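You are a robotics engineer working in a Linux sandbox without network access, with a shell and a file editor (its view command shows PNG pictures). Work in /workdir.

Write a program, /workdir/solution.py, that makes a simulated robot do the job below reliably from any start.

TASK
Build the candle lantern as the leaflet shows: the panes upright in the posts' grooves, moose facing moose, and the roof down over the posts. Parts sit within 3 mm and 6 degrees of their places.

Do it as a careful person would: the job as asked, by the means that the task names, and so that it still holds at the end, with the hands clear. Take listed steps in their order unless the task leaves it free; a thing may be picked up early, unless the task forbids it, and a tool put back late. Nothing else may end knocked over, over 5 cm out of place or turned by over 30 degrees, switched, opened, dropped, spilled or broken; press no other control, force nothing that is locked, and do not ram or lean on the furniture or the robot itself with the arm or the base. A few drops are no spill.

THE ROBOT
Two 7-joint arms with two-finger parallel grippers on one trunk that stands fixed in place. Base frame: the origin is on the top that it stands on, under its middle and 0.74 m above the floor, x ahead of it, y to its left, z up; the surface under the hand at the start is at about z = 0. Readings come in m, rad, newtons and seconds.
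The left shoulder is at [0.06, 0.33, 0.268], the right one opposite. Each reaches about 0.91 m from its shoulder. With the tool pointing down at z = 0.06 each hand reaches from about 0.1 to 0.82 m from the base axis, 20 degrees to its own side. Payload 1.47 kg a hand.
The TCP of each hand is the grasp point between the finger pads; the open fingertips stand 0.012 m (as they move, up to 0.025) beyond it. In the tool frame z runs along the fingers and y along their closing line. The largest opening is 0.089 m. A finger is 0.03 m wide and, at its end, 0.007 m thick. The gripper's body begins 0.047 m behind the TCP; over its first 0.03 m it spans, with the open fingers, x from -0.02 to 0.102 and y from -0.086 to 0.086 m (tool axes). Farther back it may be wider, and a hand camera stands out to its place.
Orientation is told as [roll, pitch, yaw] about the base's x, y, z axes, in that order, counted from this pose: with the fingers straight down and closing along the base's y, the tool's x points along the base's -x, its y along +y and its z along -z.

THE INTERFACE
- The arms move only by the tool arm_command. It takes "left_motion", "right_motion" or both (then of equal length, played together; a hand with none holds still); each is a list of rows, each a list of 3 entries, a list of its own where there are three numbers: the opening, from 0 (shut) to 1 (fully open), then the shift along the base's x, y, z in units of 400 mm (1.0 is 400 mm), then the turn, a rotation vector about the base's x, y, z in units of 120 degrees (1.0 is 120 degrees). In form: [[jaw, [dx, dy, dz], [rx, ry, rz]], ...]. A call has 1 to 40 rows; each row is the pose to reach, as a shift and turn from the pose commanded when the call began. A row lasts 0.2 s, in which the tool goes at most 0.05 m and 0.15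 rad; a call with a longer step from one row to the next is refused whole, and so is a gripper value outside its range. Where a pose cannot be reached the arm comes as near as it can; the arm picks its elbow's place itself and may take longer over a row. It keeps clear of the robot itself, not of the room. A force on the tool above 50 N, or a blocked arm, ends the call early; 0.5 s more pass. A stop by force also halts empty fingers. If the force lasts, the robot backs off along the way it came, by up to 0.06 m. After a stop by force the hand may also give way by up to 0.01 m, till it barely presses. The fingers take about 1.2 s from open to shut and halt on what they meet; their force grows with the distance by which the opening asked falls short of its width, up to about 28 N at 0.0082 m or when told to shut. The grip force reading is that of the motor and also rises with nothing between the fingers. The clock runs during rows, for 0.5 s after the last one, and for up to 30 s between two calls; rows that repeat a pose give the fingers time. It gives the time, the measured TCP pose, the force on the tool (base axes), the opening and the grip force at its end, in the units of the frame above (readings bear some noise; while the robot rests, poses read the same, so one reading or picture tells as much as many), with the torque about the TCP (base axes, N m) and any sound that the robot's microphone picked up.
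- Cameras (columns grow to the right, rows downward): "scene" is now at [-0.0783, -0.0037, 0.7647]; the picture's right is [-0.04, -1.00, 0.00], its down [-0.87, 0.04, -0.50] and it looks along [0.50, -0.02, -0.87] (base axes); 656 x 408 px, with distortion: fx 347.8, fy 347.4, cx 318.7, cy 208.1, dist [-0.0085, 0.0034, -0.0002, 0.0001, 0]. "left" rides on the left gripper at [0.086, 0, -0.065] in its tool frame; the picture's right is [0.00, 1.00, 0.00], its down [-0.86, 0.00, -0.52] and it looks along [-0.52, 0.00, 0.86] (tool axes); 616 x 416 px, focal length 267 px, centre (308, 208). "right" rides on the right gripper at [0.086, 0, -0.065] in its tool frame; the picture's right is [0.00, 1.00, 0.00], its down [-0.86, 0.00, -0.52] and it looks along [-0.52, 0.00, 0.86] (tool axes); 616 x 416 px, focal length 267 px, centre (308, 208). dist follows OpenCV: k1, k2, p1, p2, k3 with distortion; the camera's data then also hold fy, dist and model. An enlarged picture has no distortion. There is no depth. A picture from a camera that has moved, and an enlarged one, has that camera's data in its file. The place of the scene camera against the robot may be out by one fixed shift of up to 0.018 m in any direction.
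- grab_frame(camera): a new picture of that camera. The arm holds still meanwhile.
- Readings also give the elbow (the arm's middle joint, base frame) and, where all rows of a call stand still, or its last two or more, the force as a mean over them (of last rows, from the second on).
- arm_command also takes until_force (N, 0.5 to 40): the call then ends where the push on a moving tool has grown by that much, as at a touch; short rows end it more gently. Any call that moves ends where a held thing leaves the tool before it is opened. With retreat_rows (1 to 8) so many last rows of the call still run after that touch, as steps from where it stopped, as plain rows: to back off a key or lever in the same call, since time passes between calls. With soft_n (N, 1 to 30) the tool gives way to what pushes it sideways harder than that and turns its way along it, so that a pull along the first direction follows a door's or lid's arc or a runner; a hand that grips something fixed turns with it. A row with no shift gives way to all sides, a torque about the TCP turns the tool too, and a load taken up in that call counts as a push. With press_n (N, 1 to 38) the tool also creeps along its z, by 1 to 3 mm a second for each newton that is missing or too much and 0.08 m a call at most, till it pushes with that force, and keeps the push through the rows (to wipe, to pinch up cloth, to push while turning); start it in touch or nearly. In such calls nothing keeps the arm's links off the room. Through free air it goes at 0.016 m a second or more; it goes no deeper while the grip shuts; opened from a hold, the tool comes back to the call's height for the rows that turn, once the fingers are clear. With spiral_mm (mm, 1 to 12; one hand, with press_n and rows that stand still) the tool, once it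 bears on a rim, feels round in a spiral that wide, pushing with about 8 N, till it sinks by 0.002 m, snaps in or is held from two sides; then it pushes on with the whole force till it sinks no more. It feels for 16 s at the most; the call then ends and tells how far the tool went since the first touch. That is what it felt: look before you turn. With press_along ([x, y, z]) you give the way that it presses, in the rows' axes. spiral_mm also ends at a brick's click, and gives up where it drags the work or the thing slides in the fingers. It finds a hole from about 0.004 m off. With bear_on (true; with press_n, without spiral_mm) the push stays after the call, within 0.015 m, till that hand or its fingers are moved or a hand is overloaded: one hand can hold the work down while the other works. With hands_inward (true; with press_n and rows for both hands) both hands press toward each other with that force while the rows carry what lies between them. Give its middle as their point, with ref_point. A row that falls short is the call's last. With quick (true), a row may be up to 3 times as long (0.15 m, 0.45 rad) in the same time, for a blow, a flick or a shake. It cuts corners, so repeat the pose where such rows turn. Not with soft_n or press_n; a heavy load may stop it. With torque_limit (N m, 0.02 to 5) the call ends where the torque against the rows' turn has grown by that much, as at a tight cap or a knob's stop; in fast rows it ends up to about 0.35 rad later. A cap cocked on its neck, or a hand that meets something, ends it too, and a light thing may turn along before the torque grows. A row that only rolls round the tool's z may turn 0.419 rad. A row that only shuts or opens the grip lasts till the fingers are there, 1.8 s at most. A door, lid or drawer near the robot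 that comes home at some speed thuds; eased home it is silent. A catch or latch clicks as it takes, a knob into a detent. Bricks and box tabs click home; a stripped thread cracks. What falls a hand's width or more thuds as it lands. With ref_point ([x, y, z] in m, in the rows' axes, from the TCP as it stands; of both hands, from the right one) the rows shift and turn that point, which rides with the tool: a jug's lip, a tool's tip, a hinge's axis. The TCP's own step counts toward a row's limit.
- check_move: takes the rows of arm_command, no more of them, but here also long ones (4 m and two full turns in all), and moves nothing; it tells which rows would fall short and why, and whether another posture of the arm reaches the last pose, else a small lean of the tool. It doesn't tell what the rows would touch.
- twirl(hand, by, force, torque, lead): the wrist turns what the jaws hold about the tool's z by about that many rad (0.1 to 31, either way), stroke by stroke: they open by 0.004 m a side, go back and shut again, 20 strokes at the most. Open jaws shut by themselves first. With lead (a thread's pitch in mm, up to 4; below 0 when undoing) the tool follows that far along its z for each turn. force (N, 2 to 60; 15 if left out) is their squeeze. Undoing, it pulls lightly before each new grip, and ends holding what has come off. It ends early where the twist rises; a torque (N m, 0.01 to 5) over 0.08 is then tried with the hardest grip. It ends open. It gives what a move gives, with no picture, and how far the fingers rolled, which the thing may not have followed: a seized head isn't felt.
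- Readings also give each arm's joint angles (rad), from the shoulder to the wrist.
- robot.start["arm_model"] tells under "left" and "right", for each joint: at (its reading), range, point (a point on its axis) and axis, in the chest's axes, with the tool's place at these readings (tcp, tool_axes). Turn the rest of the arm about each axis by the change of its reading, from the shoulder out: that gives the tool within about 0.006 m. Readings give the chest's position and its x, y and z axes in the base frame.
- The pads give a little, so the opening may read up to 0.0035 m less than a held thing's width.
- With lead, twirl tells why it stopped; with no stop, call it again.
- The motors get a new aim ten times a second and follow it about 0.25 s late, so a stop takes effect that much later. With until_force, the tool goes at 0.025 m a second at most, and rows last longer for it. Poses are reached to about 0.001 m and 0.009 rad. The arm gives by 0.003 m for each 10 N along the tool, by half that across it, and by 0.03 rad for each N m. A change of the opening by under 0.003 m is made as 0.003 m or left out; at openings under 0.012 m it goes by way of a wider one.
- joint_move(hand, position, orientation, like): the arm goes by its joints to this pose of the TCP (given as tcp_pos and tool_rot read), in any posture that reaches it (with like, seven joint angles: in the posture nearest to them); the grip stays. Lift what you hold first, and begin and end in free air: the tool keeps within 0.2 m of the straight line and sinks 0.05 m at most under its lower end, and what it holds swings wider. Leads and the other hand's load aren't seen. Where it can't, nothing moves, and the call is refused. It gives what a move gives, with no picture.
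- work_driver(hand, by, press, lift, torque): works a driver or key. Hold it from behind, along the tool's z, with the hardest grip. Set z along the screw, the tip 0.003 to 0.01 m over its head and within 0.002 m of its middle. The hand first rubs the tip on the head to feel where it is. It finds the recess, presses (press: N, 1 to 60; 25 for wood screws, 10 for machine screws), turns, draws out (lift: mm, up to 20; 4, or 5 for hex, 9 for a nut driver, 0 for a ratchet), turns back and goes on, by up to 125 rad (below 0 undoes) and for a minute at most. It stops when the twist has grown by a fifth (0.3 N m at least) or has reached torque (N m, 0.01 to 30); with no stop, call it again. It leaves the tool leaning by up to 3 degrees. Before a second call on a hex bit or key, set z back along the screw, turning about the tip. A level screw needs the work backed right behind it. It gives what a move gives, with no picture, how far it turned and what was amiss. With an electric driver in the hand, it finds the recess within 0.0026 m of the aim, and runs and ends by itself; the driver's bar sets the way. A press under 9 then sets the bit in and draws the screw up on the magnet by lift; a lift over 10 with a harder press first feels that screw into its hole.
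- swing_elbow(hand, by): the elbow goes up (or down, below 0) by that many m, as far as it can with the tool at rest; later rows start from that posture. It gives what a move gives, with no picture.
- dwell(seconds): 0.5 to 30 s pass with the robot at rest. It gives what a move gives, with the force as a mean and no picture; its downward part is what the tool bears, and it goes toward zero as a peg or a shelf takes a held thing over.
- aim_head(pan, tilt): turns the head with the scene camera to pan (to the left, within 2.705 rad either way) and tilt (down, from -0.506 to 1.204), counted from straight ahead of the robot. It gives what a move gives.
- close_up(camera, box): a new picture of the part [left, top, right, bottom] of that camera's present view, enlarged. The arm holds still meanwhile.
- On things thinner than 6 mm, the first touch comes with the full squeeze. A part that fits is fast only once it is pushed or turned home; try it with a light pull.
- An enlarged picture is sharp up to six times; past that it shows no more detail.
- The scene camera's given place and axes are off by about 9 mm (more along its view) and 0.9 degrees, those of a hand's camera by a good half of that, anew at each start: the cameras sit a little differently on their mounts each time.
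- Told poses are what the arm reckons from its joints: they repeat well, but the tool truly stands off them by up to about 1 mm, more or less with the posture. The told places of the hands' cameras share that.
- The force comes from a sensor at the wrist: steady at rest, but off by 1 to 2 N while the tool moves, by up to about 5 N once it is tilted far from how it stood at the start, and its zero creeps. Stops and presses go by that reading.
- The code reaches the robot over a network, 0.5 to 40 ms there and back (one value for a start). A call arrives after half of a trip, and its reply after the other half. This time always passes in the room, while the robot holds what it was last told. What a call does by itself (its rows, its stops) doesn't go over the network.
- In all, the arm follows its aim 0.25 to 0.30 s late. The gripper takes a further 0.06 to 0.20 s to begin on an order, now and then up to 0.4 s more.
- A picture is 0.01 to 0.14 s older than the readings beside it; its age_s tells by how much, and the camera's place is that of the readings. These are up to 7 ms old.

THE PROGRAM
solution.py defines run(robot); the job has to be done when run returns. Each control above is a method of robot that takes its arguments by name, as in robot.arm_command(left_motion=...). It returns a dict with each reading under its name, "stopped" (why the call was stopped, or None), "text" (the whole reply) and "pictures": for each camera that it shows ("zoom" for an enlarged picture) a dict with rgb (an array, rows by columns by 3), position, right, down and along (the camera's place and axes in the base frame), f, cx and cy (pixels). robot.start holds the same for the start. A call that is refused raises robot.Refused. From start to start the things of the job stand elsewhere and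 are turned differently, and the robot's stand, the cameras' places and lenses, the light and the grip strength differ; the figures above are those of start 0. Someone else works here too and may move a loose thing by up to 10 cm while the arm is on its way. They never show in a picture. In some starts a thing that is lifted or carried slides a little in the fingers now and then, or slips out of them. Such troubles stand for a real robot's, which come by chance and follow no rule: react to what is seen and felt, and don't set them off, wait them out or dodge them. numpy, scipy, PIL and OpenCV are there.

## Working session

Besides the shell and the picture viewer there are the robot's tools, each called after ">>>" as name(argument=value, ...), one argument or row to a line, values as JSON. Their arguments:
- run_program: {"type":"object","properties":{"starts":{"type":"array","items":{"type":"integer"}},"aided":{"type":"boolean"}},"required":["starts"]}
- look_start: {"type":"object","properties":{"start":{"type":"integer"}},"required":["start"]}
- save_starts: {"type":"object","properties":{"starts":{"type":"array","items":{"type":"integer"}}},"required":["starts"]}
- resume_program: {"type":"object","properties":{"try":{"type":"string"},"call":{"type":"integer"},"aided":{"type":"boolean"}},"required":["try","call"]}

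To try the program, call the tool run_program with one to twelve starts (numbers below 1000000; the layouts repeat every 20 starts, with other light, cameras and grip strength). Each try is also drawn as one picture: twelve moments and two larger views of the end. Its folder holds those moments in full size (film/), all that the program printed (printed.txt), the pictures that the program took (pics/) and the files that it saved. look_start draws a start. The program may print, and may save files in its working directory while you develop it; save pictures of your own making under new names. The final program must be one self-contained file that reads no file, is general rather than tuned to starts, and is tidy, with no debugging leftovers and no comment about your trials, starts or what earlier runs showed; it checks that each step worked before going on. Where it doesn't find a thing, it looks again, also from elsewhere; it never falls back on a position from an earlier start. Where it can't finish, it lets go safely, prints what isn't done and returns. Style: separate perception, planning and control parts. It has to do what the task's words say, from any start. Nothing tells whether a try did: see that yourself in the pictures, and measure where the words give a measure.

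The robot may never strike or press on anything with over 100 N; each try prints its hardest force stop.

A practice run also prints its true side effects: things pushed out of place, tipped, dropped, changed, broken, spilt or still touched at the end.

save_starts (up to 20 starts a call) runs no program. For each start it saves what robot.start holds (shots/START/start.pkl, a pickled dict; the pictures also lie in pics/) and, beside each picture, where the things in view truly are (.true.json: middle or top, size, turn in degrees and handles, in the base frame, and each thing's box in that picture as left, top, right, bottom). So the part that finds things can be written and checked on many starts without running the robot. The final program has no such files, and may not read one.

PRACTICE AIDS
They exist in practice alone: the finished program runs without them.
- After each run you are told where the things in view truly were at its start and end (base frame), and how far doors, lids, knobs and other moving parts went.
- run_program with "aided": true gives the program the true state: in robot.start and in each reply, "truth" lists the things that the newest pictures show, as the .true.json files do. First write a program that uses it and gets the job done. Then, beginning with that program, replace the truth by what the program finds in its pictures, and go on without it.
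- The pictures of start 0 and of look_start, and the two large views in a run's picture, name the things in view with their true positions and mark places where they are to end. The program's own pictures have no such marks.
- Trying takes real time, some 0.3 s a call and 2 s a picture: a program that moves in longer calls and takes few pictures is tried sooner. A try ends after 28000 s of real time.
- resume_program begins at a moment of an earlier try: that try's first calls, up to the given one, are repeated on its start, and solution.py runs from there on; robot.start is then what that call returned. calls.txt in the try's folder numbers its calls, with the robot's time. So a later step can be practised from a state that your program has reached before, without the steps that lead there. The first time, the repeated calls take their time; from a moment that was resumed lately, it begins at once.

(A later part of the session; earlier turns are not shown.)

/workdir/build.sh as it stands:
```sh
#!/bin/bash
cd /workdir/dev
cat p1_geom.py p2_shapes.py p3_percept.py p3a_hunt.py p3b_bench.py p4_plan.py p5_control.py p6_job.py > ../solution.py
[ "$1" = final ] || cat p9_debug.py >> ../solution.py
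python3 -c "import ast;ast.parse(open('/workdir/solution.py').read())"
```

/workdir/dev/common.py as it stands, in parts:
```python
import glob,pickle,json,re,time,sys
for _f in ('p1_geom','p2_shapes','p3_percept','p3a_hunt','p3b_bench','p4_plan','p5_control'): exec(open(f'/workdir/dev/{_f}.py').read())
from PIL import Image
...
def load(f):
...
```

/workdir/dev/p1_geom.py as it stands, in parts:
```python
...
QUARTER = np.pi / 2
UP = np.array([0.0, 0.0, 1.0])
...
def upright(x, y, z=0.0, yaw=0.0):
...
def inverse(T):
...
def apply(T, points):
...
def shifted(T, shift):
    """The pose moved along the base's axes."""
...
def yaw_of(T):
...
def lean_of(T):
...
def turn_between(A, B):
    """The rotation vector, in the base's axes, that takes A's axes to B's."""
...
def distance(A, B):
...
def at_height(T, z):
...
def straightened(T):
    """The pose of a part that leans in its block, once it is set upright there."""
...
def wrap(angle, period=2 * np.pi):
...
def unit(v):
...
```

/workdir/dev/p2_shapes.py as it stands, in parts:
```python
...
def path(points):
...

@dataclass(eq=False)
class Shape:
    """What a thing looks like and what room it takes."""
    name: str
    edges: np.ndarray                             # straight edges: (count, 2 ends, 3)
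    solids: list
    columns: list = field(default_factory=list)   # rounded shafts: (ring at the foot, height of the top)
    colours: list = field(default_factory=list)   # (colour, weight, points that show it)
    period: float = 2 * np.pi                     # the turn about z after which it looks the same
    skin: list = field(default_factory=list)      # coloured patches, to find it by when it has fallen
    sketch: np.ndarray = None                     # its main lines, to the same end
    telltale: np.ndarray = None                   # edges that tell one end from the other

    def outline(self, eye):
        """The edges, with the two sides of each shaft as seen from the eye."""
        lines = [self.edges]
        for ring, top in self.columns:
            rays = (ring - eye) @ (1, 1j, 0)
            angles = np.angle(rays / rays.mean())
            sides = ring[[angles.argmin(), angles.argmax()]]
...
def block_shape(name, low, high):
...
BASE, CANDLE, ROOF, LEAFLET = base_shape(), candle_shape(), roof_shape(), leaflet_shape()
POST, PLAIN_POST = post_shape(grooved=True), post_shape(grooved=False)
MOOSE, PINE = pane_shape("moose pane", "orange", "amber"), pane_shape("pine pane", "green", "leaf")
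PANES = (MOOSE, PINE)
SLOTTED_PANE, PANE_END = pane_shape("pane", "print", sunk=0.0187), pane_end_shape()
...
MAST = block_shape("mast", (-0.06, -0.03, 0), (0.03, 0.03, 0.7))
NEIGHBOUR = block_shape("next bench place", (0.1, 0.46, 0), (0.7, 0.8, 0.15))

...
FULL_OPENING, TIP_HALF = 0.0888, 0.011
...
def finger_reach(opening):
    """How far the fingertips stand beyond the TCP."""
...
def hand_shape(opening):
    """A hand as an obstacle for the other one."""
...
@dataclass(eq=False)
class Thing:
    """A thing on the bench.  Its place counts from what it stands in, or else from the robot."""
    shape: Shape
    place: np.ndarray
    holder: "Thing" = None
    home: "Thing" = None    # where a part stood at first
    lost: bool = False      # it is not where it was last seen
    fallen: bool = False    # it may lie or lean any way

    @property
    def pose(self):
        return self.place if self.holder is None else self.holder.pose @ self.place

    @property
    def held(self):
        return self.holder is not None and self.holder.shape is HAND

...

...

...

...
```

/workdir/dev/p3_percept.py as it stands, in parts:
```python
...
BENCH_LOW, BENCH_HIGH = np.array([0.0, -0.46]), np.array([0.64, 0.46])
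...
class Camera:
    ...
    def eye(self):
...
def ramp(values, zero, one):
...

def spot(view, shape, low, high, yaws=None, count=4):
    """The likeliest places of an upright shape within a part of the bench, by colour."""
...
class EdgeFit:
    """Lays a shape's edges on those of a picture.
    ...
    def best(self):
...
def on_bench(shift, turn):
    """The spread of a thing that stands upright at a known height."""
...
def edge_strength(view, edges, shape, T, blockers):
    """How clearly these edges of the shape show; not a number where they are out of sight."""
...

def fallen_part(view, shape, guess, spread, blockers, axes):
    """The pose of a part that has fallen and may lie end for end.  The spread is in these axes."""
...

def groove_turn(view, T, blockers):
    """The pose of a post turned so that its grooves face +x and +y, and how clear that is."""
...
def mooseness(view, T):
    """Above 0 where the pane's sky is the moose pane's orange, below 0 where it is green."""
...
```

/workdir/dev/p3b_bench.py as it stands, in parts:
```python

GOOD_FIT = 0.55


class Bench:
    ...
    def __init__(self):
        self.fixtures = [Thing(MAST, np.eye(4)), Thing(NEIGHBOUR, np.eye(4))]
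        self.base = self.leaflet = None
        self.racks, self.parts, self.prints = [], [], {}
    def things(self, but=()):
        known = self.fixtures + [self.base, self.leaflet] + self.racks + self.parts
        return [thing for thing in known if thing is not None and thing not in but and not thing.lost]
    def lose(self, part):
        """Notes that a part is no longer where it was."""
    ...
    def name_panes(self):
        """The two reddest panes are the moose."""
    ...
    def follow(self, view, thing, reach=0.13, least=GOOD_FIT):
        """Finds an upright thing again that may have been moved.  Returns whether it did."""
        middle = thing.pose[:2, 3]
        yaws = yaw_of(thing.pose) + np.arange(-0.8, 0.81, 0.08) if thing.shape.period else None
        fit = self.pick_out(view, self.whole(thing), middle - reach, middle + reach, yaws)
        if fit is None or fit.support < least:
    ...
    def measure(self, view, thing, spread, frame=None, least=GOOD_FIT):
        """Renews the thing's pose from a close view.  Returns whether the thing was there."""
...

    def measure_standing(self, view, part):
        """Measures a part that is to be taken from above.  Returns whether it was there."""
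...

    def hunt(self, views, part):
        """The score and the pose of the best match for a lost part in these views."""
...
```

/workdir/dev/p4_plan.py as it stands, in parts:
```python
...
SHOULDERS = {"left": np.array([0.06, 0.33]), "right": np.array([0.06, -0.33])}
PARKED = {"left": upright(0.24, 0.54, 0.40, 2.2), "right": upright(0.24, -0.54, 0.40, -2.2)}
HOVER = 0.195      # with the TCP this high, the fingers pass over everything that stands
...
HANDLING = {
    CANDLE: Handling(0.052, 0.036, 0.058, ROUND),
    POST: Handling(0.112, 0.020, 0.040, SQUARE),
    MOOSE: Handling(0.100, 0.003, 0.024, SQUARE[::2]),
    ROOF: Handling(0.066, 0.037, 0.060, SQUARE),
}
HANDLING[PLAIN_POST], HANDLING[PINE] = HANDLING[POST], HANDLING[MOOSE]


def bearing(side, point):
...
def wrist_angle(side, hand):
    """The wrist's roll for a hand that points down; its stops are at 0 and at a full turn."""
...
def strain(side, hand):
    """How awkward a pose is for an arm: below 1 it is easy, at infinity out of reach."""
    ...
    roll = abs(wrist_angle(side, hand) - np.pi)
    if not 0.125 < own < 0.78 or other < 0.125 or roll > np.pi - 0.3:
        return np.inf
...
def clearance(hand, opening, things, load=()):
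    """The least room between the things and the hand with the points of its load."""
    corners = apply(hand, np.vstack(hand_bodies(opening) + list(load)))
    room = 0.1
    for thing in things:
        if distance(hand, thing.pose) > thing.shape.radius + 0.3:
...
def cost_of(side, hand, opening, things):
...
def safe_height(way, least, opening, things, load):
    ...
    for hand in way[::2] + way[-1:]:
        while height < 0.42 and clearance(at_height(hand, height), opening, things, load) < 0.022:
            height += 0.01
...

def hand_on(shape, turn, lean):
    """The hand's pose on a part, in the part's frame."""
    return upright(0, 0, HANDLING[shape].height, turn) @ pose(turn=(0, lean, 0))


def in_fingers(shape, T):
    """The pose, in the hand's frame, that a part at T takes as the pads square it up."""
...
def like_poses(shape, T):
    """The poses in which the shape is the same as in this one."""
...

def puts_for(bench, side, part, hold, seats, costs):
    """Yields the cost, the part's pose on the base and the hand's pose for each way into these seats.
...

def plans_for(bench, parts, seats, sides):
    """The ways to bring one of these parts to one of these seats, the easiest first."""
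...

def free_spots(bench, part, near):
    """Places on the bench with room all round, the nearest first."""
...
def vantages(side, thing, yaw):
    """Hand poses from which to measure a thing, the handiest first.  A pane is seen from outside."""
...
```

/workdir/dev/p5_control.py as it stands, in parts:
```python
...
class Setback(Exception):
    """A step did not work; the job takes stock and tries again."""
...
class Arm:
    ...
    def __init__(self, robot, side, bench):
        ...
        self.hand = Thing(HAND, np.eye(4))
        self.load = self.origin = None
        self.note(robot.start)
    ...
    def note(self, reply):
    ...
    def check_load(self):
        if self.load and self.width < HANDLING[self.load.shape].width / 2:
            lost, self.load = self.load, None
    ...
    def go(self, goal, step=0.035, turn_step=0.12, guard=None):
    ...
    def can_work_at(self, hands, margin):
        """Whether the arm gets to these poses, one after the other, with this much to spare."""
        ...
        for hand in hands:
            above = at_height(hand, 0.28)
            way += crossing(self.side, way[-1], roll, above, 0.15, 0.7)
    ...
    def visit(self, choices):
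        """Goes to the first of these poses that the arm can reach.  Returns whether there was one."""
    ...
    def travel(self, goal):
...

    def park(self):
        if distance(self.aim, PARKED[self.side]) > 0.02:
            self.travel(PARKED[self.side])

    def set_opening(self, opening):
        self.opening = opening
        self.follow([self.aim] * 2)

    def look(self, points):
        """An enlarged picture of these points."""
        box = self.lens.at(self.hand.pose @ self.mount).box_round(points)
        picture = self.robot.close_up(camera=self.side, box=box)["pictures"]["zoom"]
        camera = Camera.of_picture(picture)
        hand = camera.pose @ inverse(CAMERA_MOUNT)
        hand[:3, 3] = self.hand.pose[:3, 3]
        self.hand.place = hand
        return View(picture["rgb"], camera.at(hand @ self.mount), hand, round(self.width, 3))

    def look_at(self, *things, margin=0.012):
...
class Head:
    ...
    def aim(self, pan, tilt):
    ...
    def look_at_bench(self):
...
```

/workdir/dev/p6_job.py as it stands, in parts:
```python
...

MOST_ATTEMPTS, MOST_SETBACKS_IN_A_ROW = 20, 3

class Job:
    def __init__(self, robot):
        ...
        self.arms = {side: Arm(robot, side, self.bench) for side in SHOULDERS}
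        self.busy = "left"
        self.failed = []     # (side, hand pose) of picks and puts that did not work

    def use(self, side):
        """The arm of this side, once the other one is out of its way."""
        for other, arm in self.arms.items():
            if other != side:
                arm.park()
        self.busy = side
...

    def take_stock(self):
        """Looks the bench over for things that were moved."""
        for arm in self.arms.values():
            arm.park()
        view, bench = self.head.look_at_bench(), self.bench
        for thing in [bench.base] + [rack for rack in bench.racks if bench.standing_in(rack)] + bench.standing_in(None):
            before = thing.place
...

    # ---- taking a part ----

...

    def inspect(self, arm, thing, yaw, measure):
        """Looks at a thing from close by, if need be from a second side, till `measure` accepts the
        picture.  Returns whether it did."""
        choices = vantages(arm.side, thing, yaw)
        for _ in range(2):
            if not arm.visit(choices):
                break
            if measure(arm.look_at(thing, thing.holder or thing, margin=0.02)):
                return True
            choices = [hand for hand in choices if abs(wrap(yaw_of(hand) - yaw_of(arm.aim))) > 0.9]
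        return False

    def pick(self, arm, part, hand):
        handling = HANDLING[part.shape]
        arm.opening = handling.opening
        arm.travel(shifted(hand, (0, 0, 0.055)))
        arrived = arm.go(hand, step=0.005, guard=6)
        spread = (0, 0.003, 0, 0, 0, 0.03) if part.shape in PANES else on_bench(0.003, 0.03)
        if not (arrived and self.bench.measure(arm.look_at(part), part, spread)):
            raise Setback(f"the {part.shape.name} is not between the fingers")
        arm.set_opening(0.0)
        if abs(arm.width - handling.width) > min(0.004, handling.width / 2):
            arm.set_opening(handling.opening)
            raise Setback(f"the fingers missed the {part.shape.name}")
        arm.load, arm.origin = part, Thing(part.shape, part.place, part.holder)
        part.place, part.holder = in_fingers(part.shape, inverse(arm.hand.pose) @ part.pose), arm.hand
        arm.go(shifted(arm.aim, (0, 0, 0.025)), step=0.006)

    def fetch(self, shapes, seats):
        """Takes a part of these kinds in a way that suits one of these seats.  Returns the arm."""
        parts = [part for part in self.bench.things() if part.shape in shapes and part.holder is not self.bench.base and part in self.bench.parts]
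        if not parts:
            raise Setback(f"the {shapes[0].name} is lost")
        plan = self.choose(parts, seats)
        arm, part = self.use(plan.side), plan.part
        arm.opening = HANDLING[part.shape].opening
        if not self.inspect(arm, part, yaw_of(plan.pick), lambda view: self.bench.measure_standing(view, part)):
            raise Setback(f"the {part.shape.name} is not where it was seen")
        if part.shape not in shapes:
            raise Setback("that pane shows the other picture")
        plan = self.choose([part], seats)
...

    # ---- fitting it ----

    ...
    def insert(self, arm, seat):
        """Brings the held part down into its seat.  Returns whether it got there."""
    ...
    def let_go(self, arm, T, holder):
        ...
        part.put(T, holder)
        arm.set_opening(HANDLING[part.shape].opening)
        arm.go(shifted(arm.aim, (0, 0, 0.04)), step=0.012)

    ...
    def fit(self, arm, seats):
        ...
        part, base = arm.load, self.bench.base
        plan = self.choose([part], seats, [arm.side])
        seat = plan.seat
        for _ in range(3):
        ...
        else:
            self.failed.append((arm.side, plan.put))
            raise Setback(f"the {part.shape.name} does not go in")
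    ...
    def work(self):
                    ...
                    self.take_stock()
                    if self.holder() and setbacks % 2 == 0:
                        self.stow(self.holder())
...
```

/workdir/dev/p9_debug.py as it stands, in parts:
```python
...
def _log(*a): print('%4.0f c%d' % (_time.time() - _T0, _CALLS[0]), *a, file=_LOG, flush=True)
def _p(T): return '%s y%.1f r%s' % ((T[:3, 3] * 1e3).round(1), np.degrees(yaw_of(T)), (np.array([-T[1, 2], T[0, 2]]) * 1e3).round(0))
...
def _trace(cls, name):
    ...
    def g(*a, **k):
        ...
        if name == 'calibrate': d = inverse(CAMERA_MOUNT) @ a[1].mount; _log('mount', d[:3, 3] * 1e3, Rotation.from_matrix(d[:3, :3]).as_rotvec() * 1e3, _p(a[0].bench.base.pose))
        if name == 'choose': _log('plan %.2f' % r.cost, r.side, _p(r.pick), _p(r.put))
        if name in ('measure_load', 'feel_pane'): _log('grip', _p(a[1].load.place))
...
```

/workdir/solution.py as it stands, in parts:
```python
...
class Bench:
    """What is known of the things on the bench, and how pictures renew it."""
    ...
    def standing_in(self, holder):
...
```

```bash
cd /workdir; cat > /tmp/e2.py <<'EOF'
import sys; sys.path.insert(0,'/workdir'); from ed import *
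cut('p3_percept.py','def fallen_part','def groove_turn','''def fallen_part(view, shape, guess, blockers):
    """The pose of a part that may lie any way, also end for end."""
    if shape in PANES:
        ways, spread = [guess], (0.005, 0.003, 0.005, 0.05, 0.08, 0.05)
    else:
        ways = [guess, guess @ pose(2 * shape.middle, (np.pi, 0, 0))]
        spread = (0.005, 0.005, shape.middle[2] / 4, 0.12, 0.12, shape.period / 2)
    fits = [EdgeFit(view, shape, T, spread, blockers, T @ pose(shape.middle)).best() for T in ways]
    return fits[0] if len(fits) == 1 else max(fits, key=lambda fit: fit.support + np.nan_to_num(
        edge_strength(view, shape.telltale, shape, fit.pose, blockers) - 0.4))


''')
cut('p3b_bench.py','    def measure_standing','    def hunt','''    def measure_part(self, view, part):
        """Measures a part that is to be taken.  Returns whether it was there."""
        shape, blockers = PLAIN_POST if part.shape is POST else part.shape, self.blockers(view, part)
        if part.fallen:
            fit = fallen_part(view, shape, part.pose, blockers)
        elif shape in PANES:
            guess = straightened(part.pose)
            fit = EdgeFit(view, SLOTTED_PANE, guess, (0.006, 0.006, 0, 0.045, 0, 0.02), blockers,
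                          guess @ pose((0, 0, 0.009))).best()
        else:
            spread = on_bench(0.007, 0.05) if shape is PLAIN_POST else on_bench(0.012, 0.08 if shape.period else 0)
            fit = EdgeFit(view, shape, part.pose, spread, blockers).best()
        if fit.support < GOOD_FIT:
            return False
        if shape is PLAIN_POST and lean_of(fit.pose) < STANDING:
            fit.pose, clearness = groove_turn(view, fit.pose, blockers)
            if clearness < 0.2:
                return False
            part.shape = POST
        part.put(fit.pose, part.holder)
        if shape in PANES and not part.fallen:
            self.prints[part] += 4 * mooseness(view, part.pose)
            self.name_panes()
        return True

''')
sub('p3b_bench.py','GOOD_FIT = 0.55\n','''GOOD_FIT, GOOD_MATCH = 0.55, 0.4
STANDING = 0.7    # a part that leans less than this can be taken by its top
''','''        middle = thing.pose[:2, 3]
''','''        low, high = (np.clip(thing.pose[:2, 3] + shift, BENCH_LOW - 0.05, BENCH_HIGH + 0.05) for shift in (-reach, reach))
''','middle - reach, middle + reach, yaws','low, high, yaws')
sub('p2_shapes.py','''NEIGHBOUR = block_shape''','''PATCH = block_shape("patch of the bench", (-0.07, -0.07, 0), (0.07, 0.07, 0.06))
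NEIGHBOUR = block_shape''')

# ---- planning
sub('p4_plan.py','''HANDLING[PLAIN_POST], HANDLING[PINE] = HANDLING[POST], HANDLING[MOOSE]
''','''

@dataclass
class SideGrip:
    """How a kind of part is taken across its length when it has fallen."""
    heights: tuple     # of the fingers above its foot; the first leaves just room for the other hand
    width: float
    opening: float
    thickness: float


SIDE_GRIPS = {
    CANDLE: SideGrip((0.015, 0.030, 0.045), 0.036, 0.058, 0.036),
    POST: SideGrip((0.060, 0.044, 0.028, 0.080, 0.100, 0.117), 0.020, 0.040, 0.020),
    MOOSE: SideGrip((0.050, 0.034, 0.014, 0.075, 0.098), 0.081, FULL_OPENING, 0.003),
}
for table in (HANDLING, SIDE_GRIPS):
    table[PLAIN_POST], table[PINE] = table[POST], table[MOOSE]
''','or roll > np.pi - 0.3:','or roll > np.pi - 0.3 or lean_of(hand) > 0.85:',
'''    """The least room between the things and the hand with the points of its load."""''','''    """The least room between the hand, with the points of its load, and the things or the bench."""''',
'    room = 0.1\n','    room = min(0.1, corners[:, 2].min())\n','height < 0.42','height < 0.5',
'''def hand_on(shape, turn, lean):
    """The hand's pose on a part, in the part's frame."""
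    return upright(0, 0, HANDLING[shape].height, turn) @ pose(turn=(0, lean, 0))
''','''def holds_on(part):
    """The hand's poses on the top of a part, in the part's frame.  A fallen one may leave less room."""
    handling = HANDLING[part.shape]
    heights = (handling.height, handling.height + 0.01)[:1 + part.fallen]
    return [upright(0, 0, height, turn) @ pose(turn=(0, lean, 0))
            for height, turn, lean in itertools.product(heights, handling.turns, LEANS)]


def backed_off(hand, by):
    """The hand's pose this far back on its way in: as steeply up as its open fingers allow."""
    return shifted(hand, by * unit(UP - hand[:3, 1] * hand[2, 1]))
''')
cut('p4_plan.py','@dataclass\nclass Plan','def puts_for','''@dataclass
class Plan:
    cost: float
    side: str
    part: Thing
    hands: list               # the hand's poses where it takes the part and where it lets go
    seat: np.ndarray = None   # the part's final pose on the base; None if it is only taken up by its side

    def repeats(self, side, hand):
        return side == self.side and any(distance(hand, T) < 0.015 and np.linalg.norm(turn_between(hand, T)) < 0.3
                                         for T in self.hands)


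''')
cut('p4_plan.py','def plans_for','def free_spots','''def plans_for(bench, part, seats, side):
    """Yields the ways for this arm to bring the part, held by its top, to one of these seats."""
    costs = {}
    for hold in [inverse(part.place)] if part.held else holds_on(part) * int(lean_of(part.pose) < STANDING):
        picks = [] if part.held else [(part.pose if part.fallen else straightened(part.pose)) @ hold]
        first = sum(cost_of(side, pick, HANDLING[part.shape].opening, bench.things(but=[part])) for pick in picks)
        if np.isfinite(first):
            for second, seat, put in puts_for(bench, side, part, hold, seats, costs):
                roll = np.ptp([wrist_angle(side, hand) for hand in picks + [put]])
                yield Plan(first + second + 0.05 * roll, side, part, picks + [put], seat)


def leaves_room(shape, hold):
    """Whether this hold on a part's side lets the other hand at its top: low, square, camera down."""
    return hold[2, 0] > 0.96 and hold[2, 3] < SIDE_GRIPS[shape].heights[0] + 0.005


def side_plans(bench, part, side):
    """Yields the ways for this arm to take a fallen part across its length, a pane by its edges.  The
    shut fingers end level with the part's far side."""
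    grip, T = SIDE_GRIPS[part.shape], part.pose
    up = T[2, :2] * (part.shape not in PANES or abs(T[2, 0]) < 0.1, 1)
    across = upright(0, 0, 0, np.arctan2(-up[1], -up[0])) @ pose(turn=(0, -QUARTER, 0))
    for height, turn, lean in itertools.product(grip.heights, (0, np.pi), (0, 0.35, -0.35, 0.7, -0.7)):
        reach = finger_reach(grip.width) + TIP_HALF * abs(np.tan(lean))
        hold = pose(height * UP) @ across @ upright(0, 0, -grip.thickness / 2, turn) @ pose(turn=(0, lean, 0)) @ pose(reach * UP)
        way = (backed_off(T @ hold, by) for by in (0.008, 0.03, 0.06))
        cost = np.mean([cost_of(side, hand, grip.opening, bench.things()) for hand in way])
        yield Plan(cost + 3 * (not leaves_room(part.shape, hold)) + 10 * abs(height - grip.heights[0]), side, part, [T @ hold])


def offers(bench, side, hold):
    """Poses in which a level hand holds its part upright for the other one, the best first."""
    choices, mirror = [], np.sign(SHOULDERS[side][1])
    for x, y, slant in itertools.product((0.3, 0.35, 0.4), np.arange(0.05, 0.36, 0.05), (0.5, 0.9, -0.4)):
        spot = np.array([x, -mirror * y])
        yaw = bearing(side, spot) + mirror * slant - np.arctan2(-hold[1, 2], -hold[0, 2])
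        far = np.linalg.norm(spot - SHOULDERS[side] * (1, -1))
        cost = 10 * abs(far - 0.33) + 2 * ramp(np.linalg.norm(spot - bench.base.pose[:2, 3]), 0.2, 0.05) + y
        choices.append((cost + abs(slant - 0.6), at_height(upright(*spot, 0, yaw) @ hold, OFFER_HEIGHT)))
    return [hand for _, hand in sorted(choices, key=lambda choice: choice[0])]


def laid_down(side, part, spot):
    """The hand's pose that lays a part, which it holds by its side, on this spot of the bench."""
    axis = part.place[:3, 2]
    hand = upright(0, 0, 0, bearing(side, spot) + QUARTER) @ pose(turn=(0, np.arctan(axis[2] / axis[0]), 0))
    middle = apply(hand @ part.place, part.shape.middle)
    return shifted(hand, np.r_[spot, SIDE_GRIPS[part.shape].thickness / 2] - middle)


''')
sub('p4_plan.py','LEANS = ','OFFER_HEIGHT = 0.29   # at which one hand holds a part for the other\nLEANS = ')

# ---- control
sub('p5_control.py','self.load = self.origin = None','self.load, self.grip_width, self.rest = None, 0.0, None',
'self.width < HANDLING[self.load.shape].width / 2:','self.width < self.grip_width - min(0.008, self.grip_width / 2):',
'above = at_height(hand, 0.28)','above = at_height(hand, max(0.28, hand[2, 3] + 0.06))',
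'''    def park(self):
        if distance(self.aim, PARKED[self.side]) > 0.02:
            self.travel(PARKED[self.side])
''','''    def swing_to(self, goal, **posture):
        """Goes by the joints, through free air.  Returns whether the arm has such a pose."""
        angles = Rotation.from_matrix(goal[:3, :3]).as_euler("xyz")
        try:
            self.note(self.robot.joint_move(hand=self.side, position=goal[:3, 3].tolist(),
                                            orientation=angles.tolist(), **posture))
        except self.robot.Refused:
            return False
        self.aim = self.hand.pose
        self.check_load()
        return distance(self.aim, goal) < 0.01

    def park(self):
        if lean_of(self.aim) > 1.0:
            self.go(at_height(self.aim, OFFER_HEIGHT + 0.06))
            if not self.swing_to(PARKED[self.side], like=self.rest):
                raise Setback(f"the {self.side} arm finds no way back")
        elif distance(self.aim, PARKED[self.side]) > 0.02:
            self.travel(PARKED[self.side])
        self.rest = self.rest or self.joints

    def offer(self, choices):
        """Holds the load up in the first of these poses that the arm has."""
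        self.park()
        for goal in choices[:20]:
            if self.swing_to(shifted(goal, 0.06 * UP)):
                return self.go(goal, step=0.015)
        raise Setback(f"the {self.side} arm cannot hold the {self.load.shape.name} up")
''','''        self.follow([self.aim] * 2)

''','''        self.follow([self.aim] * 2)

    def grasp(self, part, grip):
        """Shuts the fingers on a part, which must prove as wide as this way of gripping it says."""
        self.set_opening(0.0)
        if abs(self.width - grip.width) > min(0.004, grip.width / 2):
            self.set_opening(grip.opening)
            raise Setback(f"the fingers missed the {part.shape.name}")
        self.load, self.grip_width = part, grip.width
        part.place, part.holder = in_fingers(part.shape, inverse(self.hand.pose) @ part.pose), self.hand

''')

# ---- job
sub('p3b_bench.py','self.base = self.leaflet = None','self.base = self.leaflet = self.other_hand = None','[self.base, self.leaflet] +','[self.base, self.leaflet, self.other_hand] +')
sub('p6_job.py','MOST_ATTEMPTS, MOST_SETBACKS_IN_A_ROW = 20, 3','MOST_ATTEMPTS, MOST_SETBACKS_IN_A_ROW = 30, 7',
'''        self.busy = "left"
''','''        self.busy = "left"
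        self.giver = None    # the arm that holds a part up for the other one
''','            if other != side:\n','            if other != side and arm is not self.giver:\n',
'''    def take_stock(self):
        """Looks the bench over for things that were moved."""
        for arm in self.arms.values():
            arm.park()
        view, bench = self.head.look_at_bench(), self.bench
''','''    def overview(self):
        for arm in self.arms.values():
            arm.park()
        return self.head.look_at_bench()

    def take_stock(self):
        """Looks the bench over for things that were moved."""
        view, bench = self.overview(), self.bench
''')
cut('p6_job.py','    # ---- taking a part ----','    # ---- fitting it','''    def inspect(self, arm, thing, yaw, measure):
        """Looks at a thing from close by, if need be from a second side, till `measure` accepts the
        picture.  Returns whether it did."""
        choices = vantages(arm.side, thing, yaw)
        subjects = [thing] if thing.fallen or not thing.holder else [thing, thing.holder]
        for _ in range(2):
            if not arm.visit(choices):
                break
            if measure(arm.look_at(*subjects, margin=0.02)):
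                return True
            choices = [hand for hand in choices if abs(wrap(yaw_of(hand) - yaw_of(arm.aim))) > 0.9]
        return False

    def look_over(self, thing, measure):
        """Inspects a thing with the arm that is better placed for it."""
        side = min(SHOULDERS, key=lambda side: abs(np.linalg.norm(thing.pose[:2, 3] - SHOULDERS[side]) - 0.33))
        return self.inspect(self.use(side), thing, bearing(side, thing.pose[:3, 3]) + np.pi, measure)

    def search(self, part):
        """Looks for a lost part: standing as before, or fallen at the likeliest places of the bench."""
        bench, views, last = self.bench, [self.overview()], part.middle
        part.place, part.holder, part.lost, part.fallen = part.home.place, part.home.holder, False, False
        if ((part.holder or bench.follow(views[0], part, reach=1.0))
                and self.look_over(part, lambda view: bench.measure_part(view, part))):
            return
        bench.lose(part)
        seen, others = [], [last[:2]] + sorted(SEARCH_PLACES, key=lambda place: np.linalg.norm(place - last[:2]))
        while part.shape.skin and len(seen) < 8:
            score, T = bench.hunt(views, part)
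            places = [apply(T, part.shape.middle)[:2]] + others
            unseen = [place for place in places if all(np.linalg.norm(place - old) > 0.07 for old in seen)]
            if score > GOOD_MATCH and unseen[0] is not places[0]:
                part.place, part.lost, part.fallen = T, False, True
                return
            seen.append(unseen[0])
            self.look_over(Thing(PATCH, upright(*unseen[0])), views.append)

    # ---- taking a part ----

    def choose(self, plans):
        """The easiest plan that the robot confirms it can reach, with room to spare if there is one."""
        plans = [plan for plan in plans if np.isfinite(plan.cost)]
        plans.sort(key=lambda plan: plan.cost + 0.5 * (plan.side != self.busy)
                   + 4 * sum(plan.repeats(*failure) for failure in self.failed))
        for margin in (0.012, 0.003):
            out_of_reach, tried = set(), 0
            for plan in plans:
                hands = plan.hands[:1] if self.giver else plan.hands
                ends = {(plan.side, *hand.round(2).flat): hand for hand in hands}
                if out_of_reach & ends.keys():
                    continue
                arm = self.use(plan.side)
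                if arm.can_work_at(hands, margin):
                    return plan
                out_of_reach |= {key for key, hand in ends.items() if not arm.can_work_at([hand], margin)}
                tried += 1
                if tried > 30:
                    break
        return None

    def plan_taking(self, parts, seats):
        """A plan for one of these parts.  Fallen ones come first, by their tops or else by their sides."""
        sides = [side for side, arm in self.arms.items() if arm is not self.giver]
        fallen = [part for part in parts if part.fallen]
        standing = [part for part in parts if not part.fallen]

        def by_top(group):
            return self.choose(plan for part in group for side in sides for plan in plans_for(self.bench, part, seats, side))

        def by_side(group):
            return self.choose(plan for part in group for side in sides for plan in side_plans(self.bench, part, side))

        plan = by_top(fallen) or not self.giver and by_side(fallen) or by_top(standing)
        if not plan:
            raise Setback(f"no way to reach the {parts[0].shape.name}")
        return plan

    def pick_by_top(self, arm, part, hand):
        handling = HANDLING[part.shape]
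        arm.opening = handling.opening
        arm.travel(backed_off(hand, 0.055))
        arrived = arm.go(hand, step=0.005, guard=6)
        spread = (0, 0.003, 0, 0, 0, 0.03) if part.shape in PANES else on_bench(0.003, 0.03)
        if part.fallen:
            spread = np.maximum(spread, (0.002, 0.003, 0.003, 0.04, 0.04, 0.04))
        else:
            part.home = Thing(part.shape, part.place, part.holder)
        if not (arrived and self.bench.measure(arm.look_at(part), part, spread, part.pose @ pose(part.shape.middle))):
            raise Setback(f"the {part.shape.name} is not between the fingers")
        arm.grasp(part, handling)
        part.fallen = False

    def pick_by_side(self, arm, part, hand):
        """The fingertips feel for what the part lies on, and make room for growing longer as they shut."""
        grip = SIDE_GRIPS[part.shape]
        arm.opening = grip.opening
        arm.travel(backed_off(hand, 0.06))
        growth = finger_reach(grip.width) - finger_reach(grip.opening)
        if not (arm.go(backed_off(hand, 0.006), step=0.005, guard=4) and arm.go(backed_off(hand, -growth - 0.004), step=0.001, guard=3)):
            arm.go(backed_off(arm.aim, growth))
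        if arm.aim[2, 3] - hand[2, 3] > grip.thickness / 3 + 0.005:
            raise Setback(f"the fingers do not get round the {part.shape.name}")
        arm.grasp(part, grip)

    def take(self, parts, seats):
        """Measures one of these parts and takes it.  Returns the arm."""
        plan = self.plan_taking(parts, seats)
        arm, part, name = self.use(plan.side), plan.part, plan.part.shape.name
        arm.opening = HANDLING[part.shape].opening
        if not self.inspect(arm, part, yaw_of(plan.hands[0]), lambda view: self.bench.measure_part(view, part)):
            self.bench.lose(part)
            raise Setback(f"the {name} is not where it was seen")
        if part.shape.name != name:
            raise Setback("that pane shows the other picture")
        plan = self.plan_taking([part], seats)
        arm = self.use(plan.side)
        self.failed.append((arm.side, plan.hands[0]))
        (self.pick_by_side if plan.seat is None else self.pick_by_top)(arm, part, plan.hands[0])
        self.failed.pop()
        return arm

    def hand_over(self, giver, seats):
        """One hand holds a fallen part upright by its side, and the other takes it by its top."""
        part, bench, grip = giver.load, self.bench, SIDE_GRIPS[giver.load.shape]
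        giver.offer(offers(bench, giver.side, inverse(part.place)))
        self.giver, bench.other_hand = giver, Thing(hand_shape(grip.width), np.eye(4), giver.hand)
        in_hand, part.holder = part.place, bench.other_hand
        try:
            taker = self.take([part], seats)
        except (Setback, self.robot.Refused):
            part.place, part.holder, part.lost = in_hand, giver.hand, False
            raise
        else:
            giver.load = None
            giver.set_opening(grip.opening)
            giver.go(giver.aim @ pose(0.05 * UP), step=0.01)
        finally:
            self.use(giver.side)
            self.giver = bench.other_hand = None
        return self.use(taker.side)

    def fetch(self, shapes, seats):
        """Gets a part of these kinds into a hand in a way that suits one of these seats.  Returns the arm."""
        parts = [part for part in self.bench.parts if part.shape in shapes and part.holder is not self.bench.base]
        for part in parts:
            if part.lost:
                self.search(part)
        parts = [part for part in parts if not part.lost]
        if not parts:
            raise Setback(f"the {shapes[0].name} is not to be found")
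        arm = self.take(parts, seats)
        arm.go(shifted(arm.aim, (0, 0, 0.025)), step=0.006)
        if not arm.load.fallen:
            return arm
        arm.go(at_height(arm.aim, HOVER + 0.03), step=0.015)
        self.bench.measure_part(arm.look_at(arm.load, margin=0.02), arm.load)
        if leaves_room(arm.load.shape, inverse(arm.load.place)):
            return self.hand_over(arm, seats)
        self.lay_down(arm)
        raise Setback("the part has to be taken anew")

    def lay_down(self, arm):
        """Lays a part that is held by its side on a free spot of the bench."""
        part = arm.load
        hands = [laid_down(arm.side, part, spot) for spot in free_spots(self.bench, part, part.home.pose[:2, 3])[::5]]
        for hand in hands:
            if np.isfinite(strain(arm.side, hand)) and arm.visit([shifted(hand, (0, 0, 0.045))]):
                arm.go(shifted(hand, (0, 0, -0.008)), step=0.003, guard=3)
                return self.let_go(arm, shifted(part.pose, (hand - arm.aim)[2, 3] * UP), None)
        raise Setback(f"no place to lay the {part.shape.name} down")

    def stow(self, arm):
        """Puts the held part back where it stood, or else down on a free spot of the bench."""
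        part = arm.load
        if part.fallen:
            return self.lay_down(arm)
        home, hold = straightened(part.home.pose), inverse(part.place)
        places = [(like, part.home.holder) for like in like_poses(part.shape, home)]
        places.sort(key=lambda place: strain(arm.side, place[0] @ hold))
        spots = [upright(*spot, 0, yaw_of(part.pose)) for spot in free_spots(self.bench, part, home[:2, 3])[::5]]
        for T, holder in places[:2] + [(spot, None) for spot in spots]:
            if np.isfinite(strain(arm.side, T @ hold)) and arm.visit([shifted(T @ hold, (0, 0, 0.045))]):
                arm.go(shifted(T @ hold, (0, 0, -0.004)), step=0.003, guard=5)
                if part.pose[2, 3] - T[2, 3] < 0.013:
                    return self.let_go(arm, T, holder)
        raise Setback(f"no place to put the {part.shape.name} down")

''')
sub('p6_job.py','arm.set_opening(HANDLING[part.shape].opening)\n        arm.go(shifted(arm.aim, (0, 0, 0.04))','arm.set_opening((SIDE_GRIPS if part.fallen else HANDLING)[part.shape].opening)\n        arm.go(shifted(arm.aim, (0, 0, 0.04))',
'''        plan = self.choose([part], seats, [arm.side])
''','''        plan = self.choose(plans_for(self.bench, part, seats, arm.side))
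        if not plan:
            raise Setback(f"no way to bring the {part.shape.name}")
''','self.failed.append((arm.side, plan.put))','self.failed.append((arm.side, plan.hands[0]))',
'if self.holder() and setbacks % 2 == 0:','if self.holder() and (setbacks % 2 == 0 or self.holder().load.fallen):')
sub('p4_plan.py','LEANS = ','''SEARCH_PLACES = [np.array(place) for place in itertools.product((0.15, 0.33, 0.51), (-0.36, -0.18, 0, 0.18, 0.36))]
LEANS = ''')
sub('p9_debug.py',"if name == 'choose': _log('plan %.2f' % r.cost, r.side, _p(r.pick), _p(r.put))","if name == 'choose' and r: _log('plan %.2f' % r.cost, r.side, 'SIDE' if r.seat is None else '', *[_p(h) for h in r.hands])\n        if name == 'search': _log('searched', a[1].lost, a[1].fallen, a[1].middle * 1e3, 'lean %.0f' % np.degrees(lean_of(a[1].pose)))")
EOF
python3 /tmp/e2.py; grep -n "up = T" -A2 dev/p4_plan.py
```

```text
210:    up = T[2, :2] * (part.shape not in PANES or abs(T[2, 0]) < 0.1, 1)
211-    across = upright(0, 0, 0, np.arctan2(-up[1], -up[0])) @ pose(turn=(0, -QUARTER, 0))
212-    for height, turn, lean in itertools.product(grip.heights, (0, np.pi), (0, 0.35, -0.35, 0.7, -0.7)):
```

```bash
cd /workdir; cat > /tmp/e3.py <<'EOF'
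import sys; sys.path.insert(0,'/workdir'); from ed import *
sub('p6_job.py','        in_hand, part.holder = part.place, bench.other_hand\n','        part.holder = bench.other_hand\n',
'            part.place, part.holder, part.lost = in_hand, giver.hand, False\n','            part.put(part.pose, giver.hand)\n            part.lost = False\n')
EOF
python3 /tmp/e3.py
cat > dev/x_inject.py <<'EOF'

# ---- injected drops (dev only)
_fetch = Job.fetch; _COUNT = [0]; _DROPS = []
def _truth_near(job, part, tag):
    r = job.robot.r.grab_frame(camera='scene')
    ts = [t for t in r.get('truth', []) if part.shape.name.split()[-1] == t['name'].split()[-1]]
    if ts:
        t = min(ts, key=lambda t: np.linalg.norm(part.middle - t['centre']))
        _log('TRUTH', tag, t['name'], np.array(t['centre']) * 1e3, 'tilt', t['tilt'], 'yaw', t['yaw'], '| err', (part.middle - t['centre']) * 1e3, 'lean %.0f' % np.degrees(lean_of(part.pose)))
def _fetch2(job, shapes, seats):
    if not _DROPS:
        st = job.robot.start
        rng = np.random.default_rng(int(abs(st['pictures']['scene']['position'][0]) * 1e7) + int(st['pictures']['scene']['rgb'].sum()) % 9999 + _SEED)
        _DROPS.append(rng); _DROPS.append(_WHICH(rng))
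    arm = _fetch(job, shapes, seats); rng = _DROPS[0]
    n = len(job.bench.standing_in(job.bench.base))
    if n in _DROPS[1]:
        _DROPS[1].remove(n); part = arm.load; a = rng.uniform(0, 7)
        hang = arm.aim[2, 3] - part.pose[2, 3]
        arm.go(shifted(at_height(arm.aim, hang + rng.uniform(.12, .18)), rng.uniform(.003, .007) * np.array([np.cos(a), np.sin(a), 0])))
        arm.load = None; job.bench.lose(part); arm.set_opening(0.06)
        raise Setback('INJECTED drop of ' + part.shape.name)
    return arm
Job.fetch = _fetch2
_search = Job.search
def _search2(job, part):
    _search(job, part)
    if not part.lost: _truth_near(job, part, 'search')
    print('  search:', part.shape.name, 'lost' if part.lost else 'fallen' if part.fallen else 'standing', (part.middle * 1e3).round(), 'lean %.0f' % np.degrees(lean_of(part.pose)))
Job.search = _search2
_pbs = Job.pick_by_side
def _pbs2(job, arm, part, hand):
    _truth_near(job, part, 'side'); return _pbs(job, arm, part, hand)
Job.pick_by_side = _pbs2
_hunt = Bench.hunt
def _hunt2(b, views, part):
    s, T = _hunt(b, views, part); _log('hunt', len(views), 's%.2f' % s, apply(T, part.shape.middle) * 1e3, 'lean %.0f' % np.degrees(lean_of(T)))
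    _pickle.dump(dict(views=[dict(rgb=v.rgb.astype(np.uint8), cam=(v.camera.pose, v.camera.f, v.camera.centre, v.camera.size), hand=v.hand, opening=v.opening) for v in views], known=[(t.shape.name, t.pose) for t in b.things()], name=part.shape.name, pose=T, score=s), open('hunt%03d.pkl' % _CALLS[0], 'wb'))
    return s, T
Bench.hunt = _hunt2
EOF
cat > inj.sh <<'EOF'
#!/bin/bash
cd /workdir; ./build.sh; echo "_SEED = $1; _WHICH = lambda rng: $2" >> solution.py; cat dev/x_inject.py >> solution.py
EOF
chmod +x inj.sh; ./inj.sh 0 "[0, int(rng.integers(1,5)), int(rng.integers(5,9))]"; python3 -c "
import importlib.util,sys,os
os.chdir('/tmp'); sp=importlib.util.spec_from_file_location('s','/workdir/solution.py'); m=importlib.util.module_from_spec(sp); sp.loader.exec_module(m); print('ok')
import numpy as np,time
b=m.Bench(); b.base=m.Thing(m.BASE,m.upright(.3,0))
for sh,z in ((m.PLAIN_POST,.01),(m.MOOSE,.0015),(m.CANDLE,.018)):
    p=m.Thing(sh,m.upright(.35,.25,z,.4)@m.pose(turn=(np.pi/2,0,0)),fallen=True); b.parts=[p]; t=time.time()
    ps=sorted(m.side_plans(b,p,'left'),key=lambda p:p.cost); print(time.time()-t,[round(q.cost,2) for q in ps[:8]]); print(ps[0].hands[0].round(3))
    hold=m.inverse(p.pose)@ps[0].hands[0]; print(m.leaves_room(sh,hold)); o=m.offers(b,'left',hold)[0]; print(o.round(3))
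    g=m.Thing(m.HAND,o); b.other_hand=m.Thing(m.hand_shape(m.SIDE_GRIPS[sh].width),np.eye(4),g); p.place=m.in_fingers(sh,m.inverse(hold)); p.holder=b.other_hand
    ps=sorted(m.plans_for(b,p,[m.CANDLE_SEAT],'right'),key=lambda p:p.cost); print([(round(q.cost,2),q.hands[0][2,3].round(3)) for q in ps[:5]])
    print(m.laid_down('left',p,np.array([.3,.3])).round(3)); b.other_hand=None
"
```

```text
Traceback (most recent call last):
  File "<string>", line 3, in <module>
    os.chdir('/tmp'); sp=importlib.util.spec_from_file_location('s','/workdir/solution.py'); m=importlib.util.module_from_spec(sp); sp.loader.exec_module(m); print('ok')
                                                                                                                                    ~~~~~~~~~~~~~~~~~~~~~^^^
  File "/workdir/solution.py", line 437, in <module>
    @dataclass(eq=False)
     ~~~~~~~~~^^^^^^^^^^
AttributeError: 'NoneType' object has no attribute '__dict__'. Did you mean: '__dir__'?
```

```bash
cd /workdir; python3 - <<'EOF'
import sys; sys.path.insert(0,'/workdir'); from ed import *
cut('p2_shapes.py','@dataclass(eq=False)\nclass Thing','    @property\n    def pose','''class Thing:
    """A thing on the bench.  Its place counts from what it stands in, or else from the robot."""

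    def __init__(self, shape, place, holder=None):
        self.shape, self.place, self.holder = shape, place, holder
        self.home = None       # a part as it last stood
        self.lost = False      # it is not where it was last seen
        self.fallen = False    # it may lie or lean any way

''')
EOF
./inj.sh 0 "[0, int(rng.integers(1,5)), int(rng.integers(5,9))]"; python3 -c "
import importlib.util,sys,os
os.chdir('/tmp'); sp=importlib.util.spec_from_file_location('s','/workdir/solution.py'); m=importlib.util.module_from_spec(sp); sp.loader.exec_module(m); print('ok')
import numpy as np,time
b=m.Bench(); b.base=m.Thing(m.BASE,m.upright(.3,0))
for sh,z in ((m.PLAIN_POST,.01),(m.MOOSE,.0015),(m.CANDLE,.018)):
    p=m.Thing(sh,m.upright(.35,.25,z,.4)@m.pose(turn=(np.pi/2,0,0))); p.fallen=True; b.parts=[p]; t=time.time()
    ps=sorted(m.side_plans(b,p,'left'),key=lambda p:p.cost); print(time.time()-t,[round(q.cost,2) for q in ps[:8]]); print(ps[0].hands[0].round(3))
    hold=m.inverse(p.pose)@ps[0].hands[0]; print(m.leaves_room(sh,hold)); o=m.offers(b,'left',hold)[0]; print(o.round(3))
    g=m.Thing(m.HAND,o); b.other_hand=m.Thing(m.hand_shape(m.SIDE_GRIPS[sh].width),np.eye(4),g); p.place=m.in_fingers(sh,m.inverse(hold)); p.holder=b.other_hand
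    ps=sorted(m.plans_for(b,p,[m.CANDLE_SEAT],'right'),key=lambda p:p.cost); print([(round(q.cost,2),q.hands[0][2,3].round(3)) for q in ps[:5]])
    print(m.laid_down('left',p,np.array([.3,.3])).round(3)); b.other_hand=None
" | sed 's/np.float64//g'
```

```text
ok
0.23693132400512695 [(2.12), (2.15), (2.29), (4.9), (5.06), (5.09), (5.22), (5.29)]
[[ 0.39  0.92 -0.    0.37]
 [-0.92  0.39 -0.    0.2 ]
 [ 0.    0.    1.    0.03]
 [ 0.    0.    0.    1.  ]]
True
[[ 0.    0.54 -0.84  0.34]
 [-0.    0.84  0.54 -0.19]
 [ 1.   -0.    0.    0.29]
 [ 0.    0.    0.    1.  ]]
[((3.26), (0.352)), ((3.5), (0.352)), ((3.69), (0.352)), ((4.67), (0.352)), ((4.78), (0.342))]
[[ 0.12 -0.99  0.    0.3 ]
 [ 0.99  0.12  0.    0.3 ]
 [-0.    0.    1.    0.03]
 [ 0.    0.    0.    1.  ]]
0.1003880500793457 [(1.36), (1.45), (1.65), (4.21), (4.38), (4.46), (4.58), (4.69)]
[[ 0.39  0.92 -0.    0.37]
 [-0.92  0.39 -0.    0.2 ]
 [ 0.    0.    1.    0.01]
 [ 0.    0.    0.    1.  ]]
True
[[ 0.    0.54 -0.84  0.34]
 [-0.    0.84  0.54 -0.19]
 [ 1.   -0.    0.    0.29]
 [ 0.    0.    0.    1.  ]]
[((7.41), (0.35)), ((7.59), (0.34)), ((7.66), (0.34)), ((8.4), (0.35)), ((8.49), (0.35))]
[[ 0.12 -0.99  0.    0.3 ]
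 [ 0.99  0.12  0.    0.29]
 [-0.    0.    1.    0.01]
 [ 0.    0.    0.    1.  ]]
0.06912612915039062 [(1.69), (4.48), (4.55), (4.62), (4.92), (5.02), (5.8), (5.87)]
[[ 0.39  0.92 -0.    0.36]
 [-0.92  0.39 -0.    0.24]
 [ 0.    0.    1.    0.02]
 [ 0.    0.    0.    1.  ]]
True
[[ 0.    0.54 -0.84  0.34]
 [-0.    0.84  0.54 -0.2 ]
 [ 1.   -0.    0.    0.29]
 [ 0.    0.    0.    1.  ]]
[((3.36), (0.337)), ((3.46), (0.337)), ((3.64), (0.337)), ((3.7), (0.337)), ((3.75), (0.337))]
[[ 0.12 -0.99  0.    0.3 ]
 [ 0.99  0.12  0.    0.28]
 [-0.    0.    1.    0.02]
 [ 0.    0.    0.    1.  ]]
```

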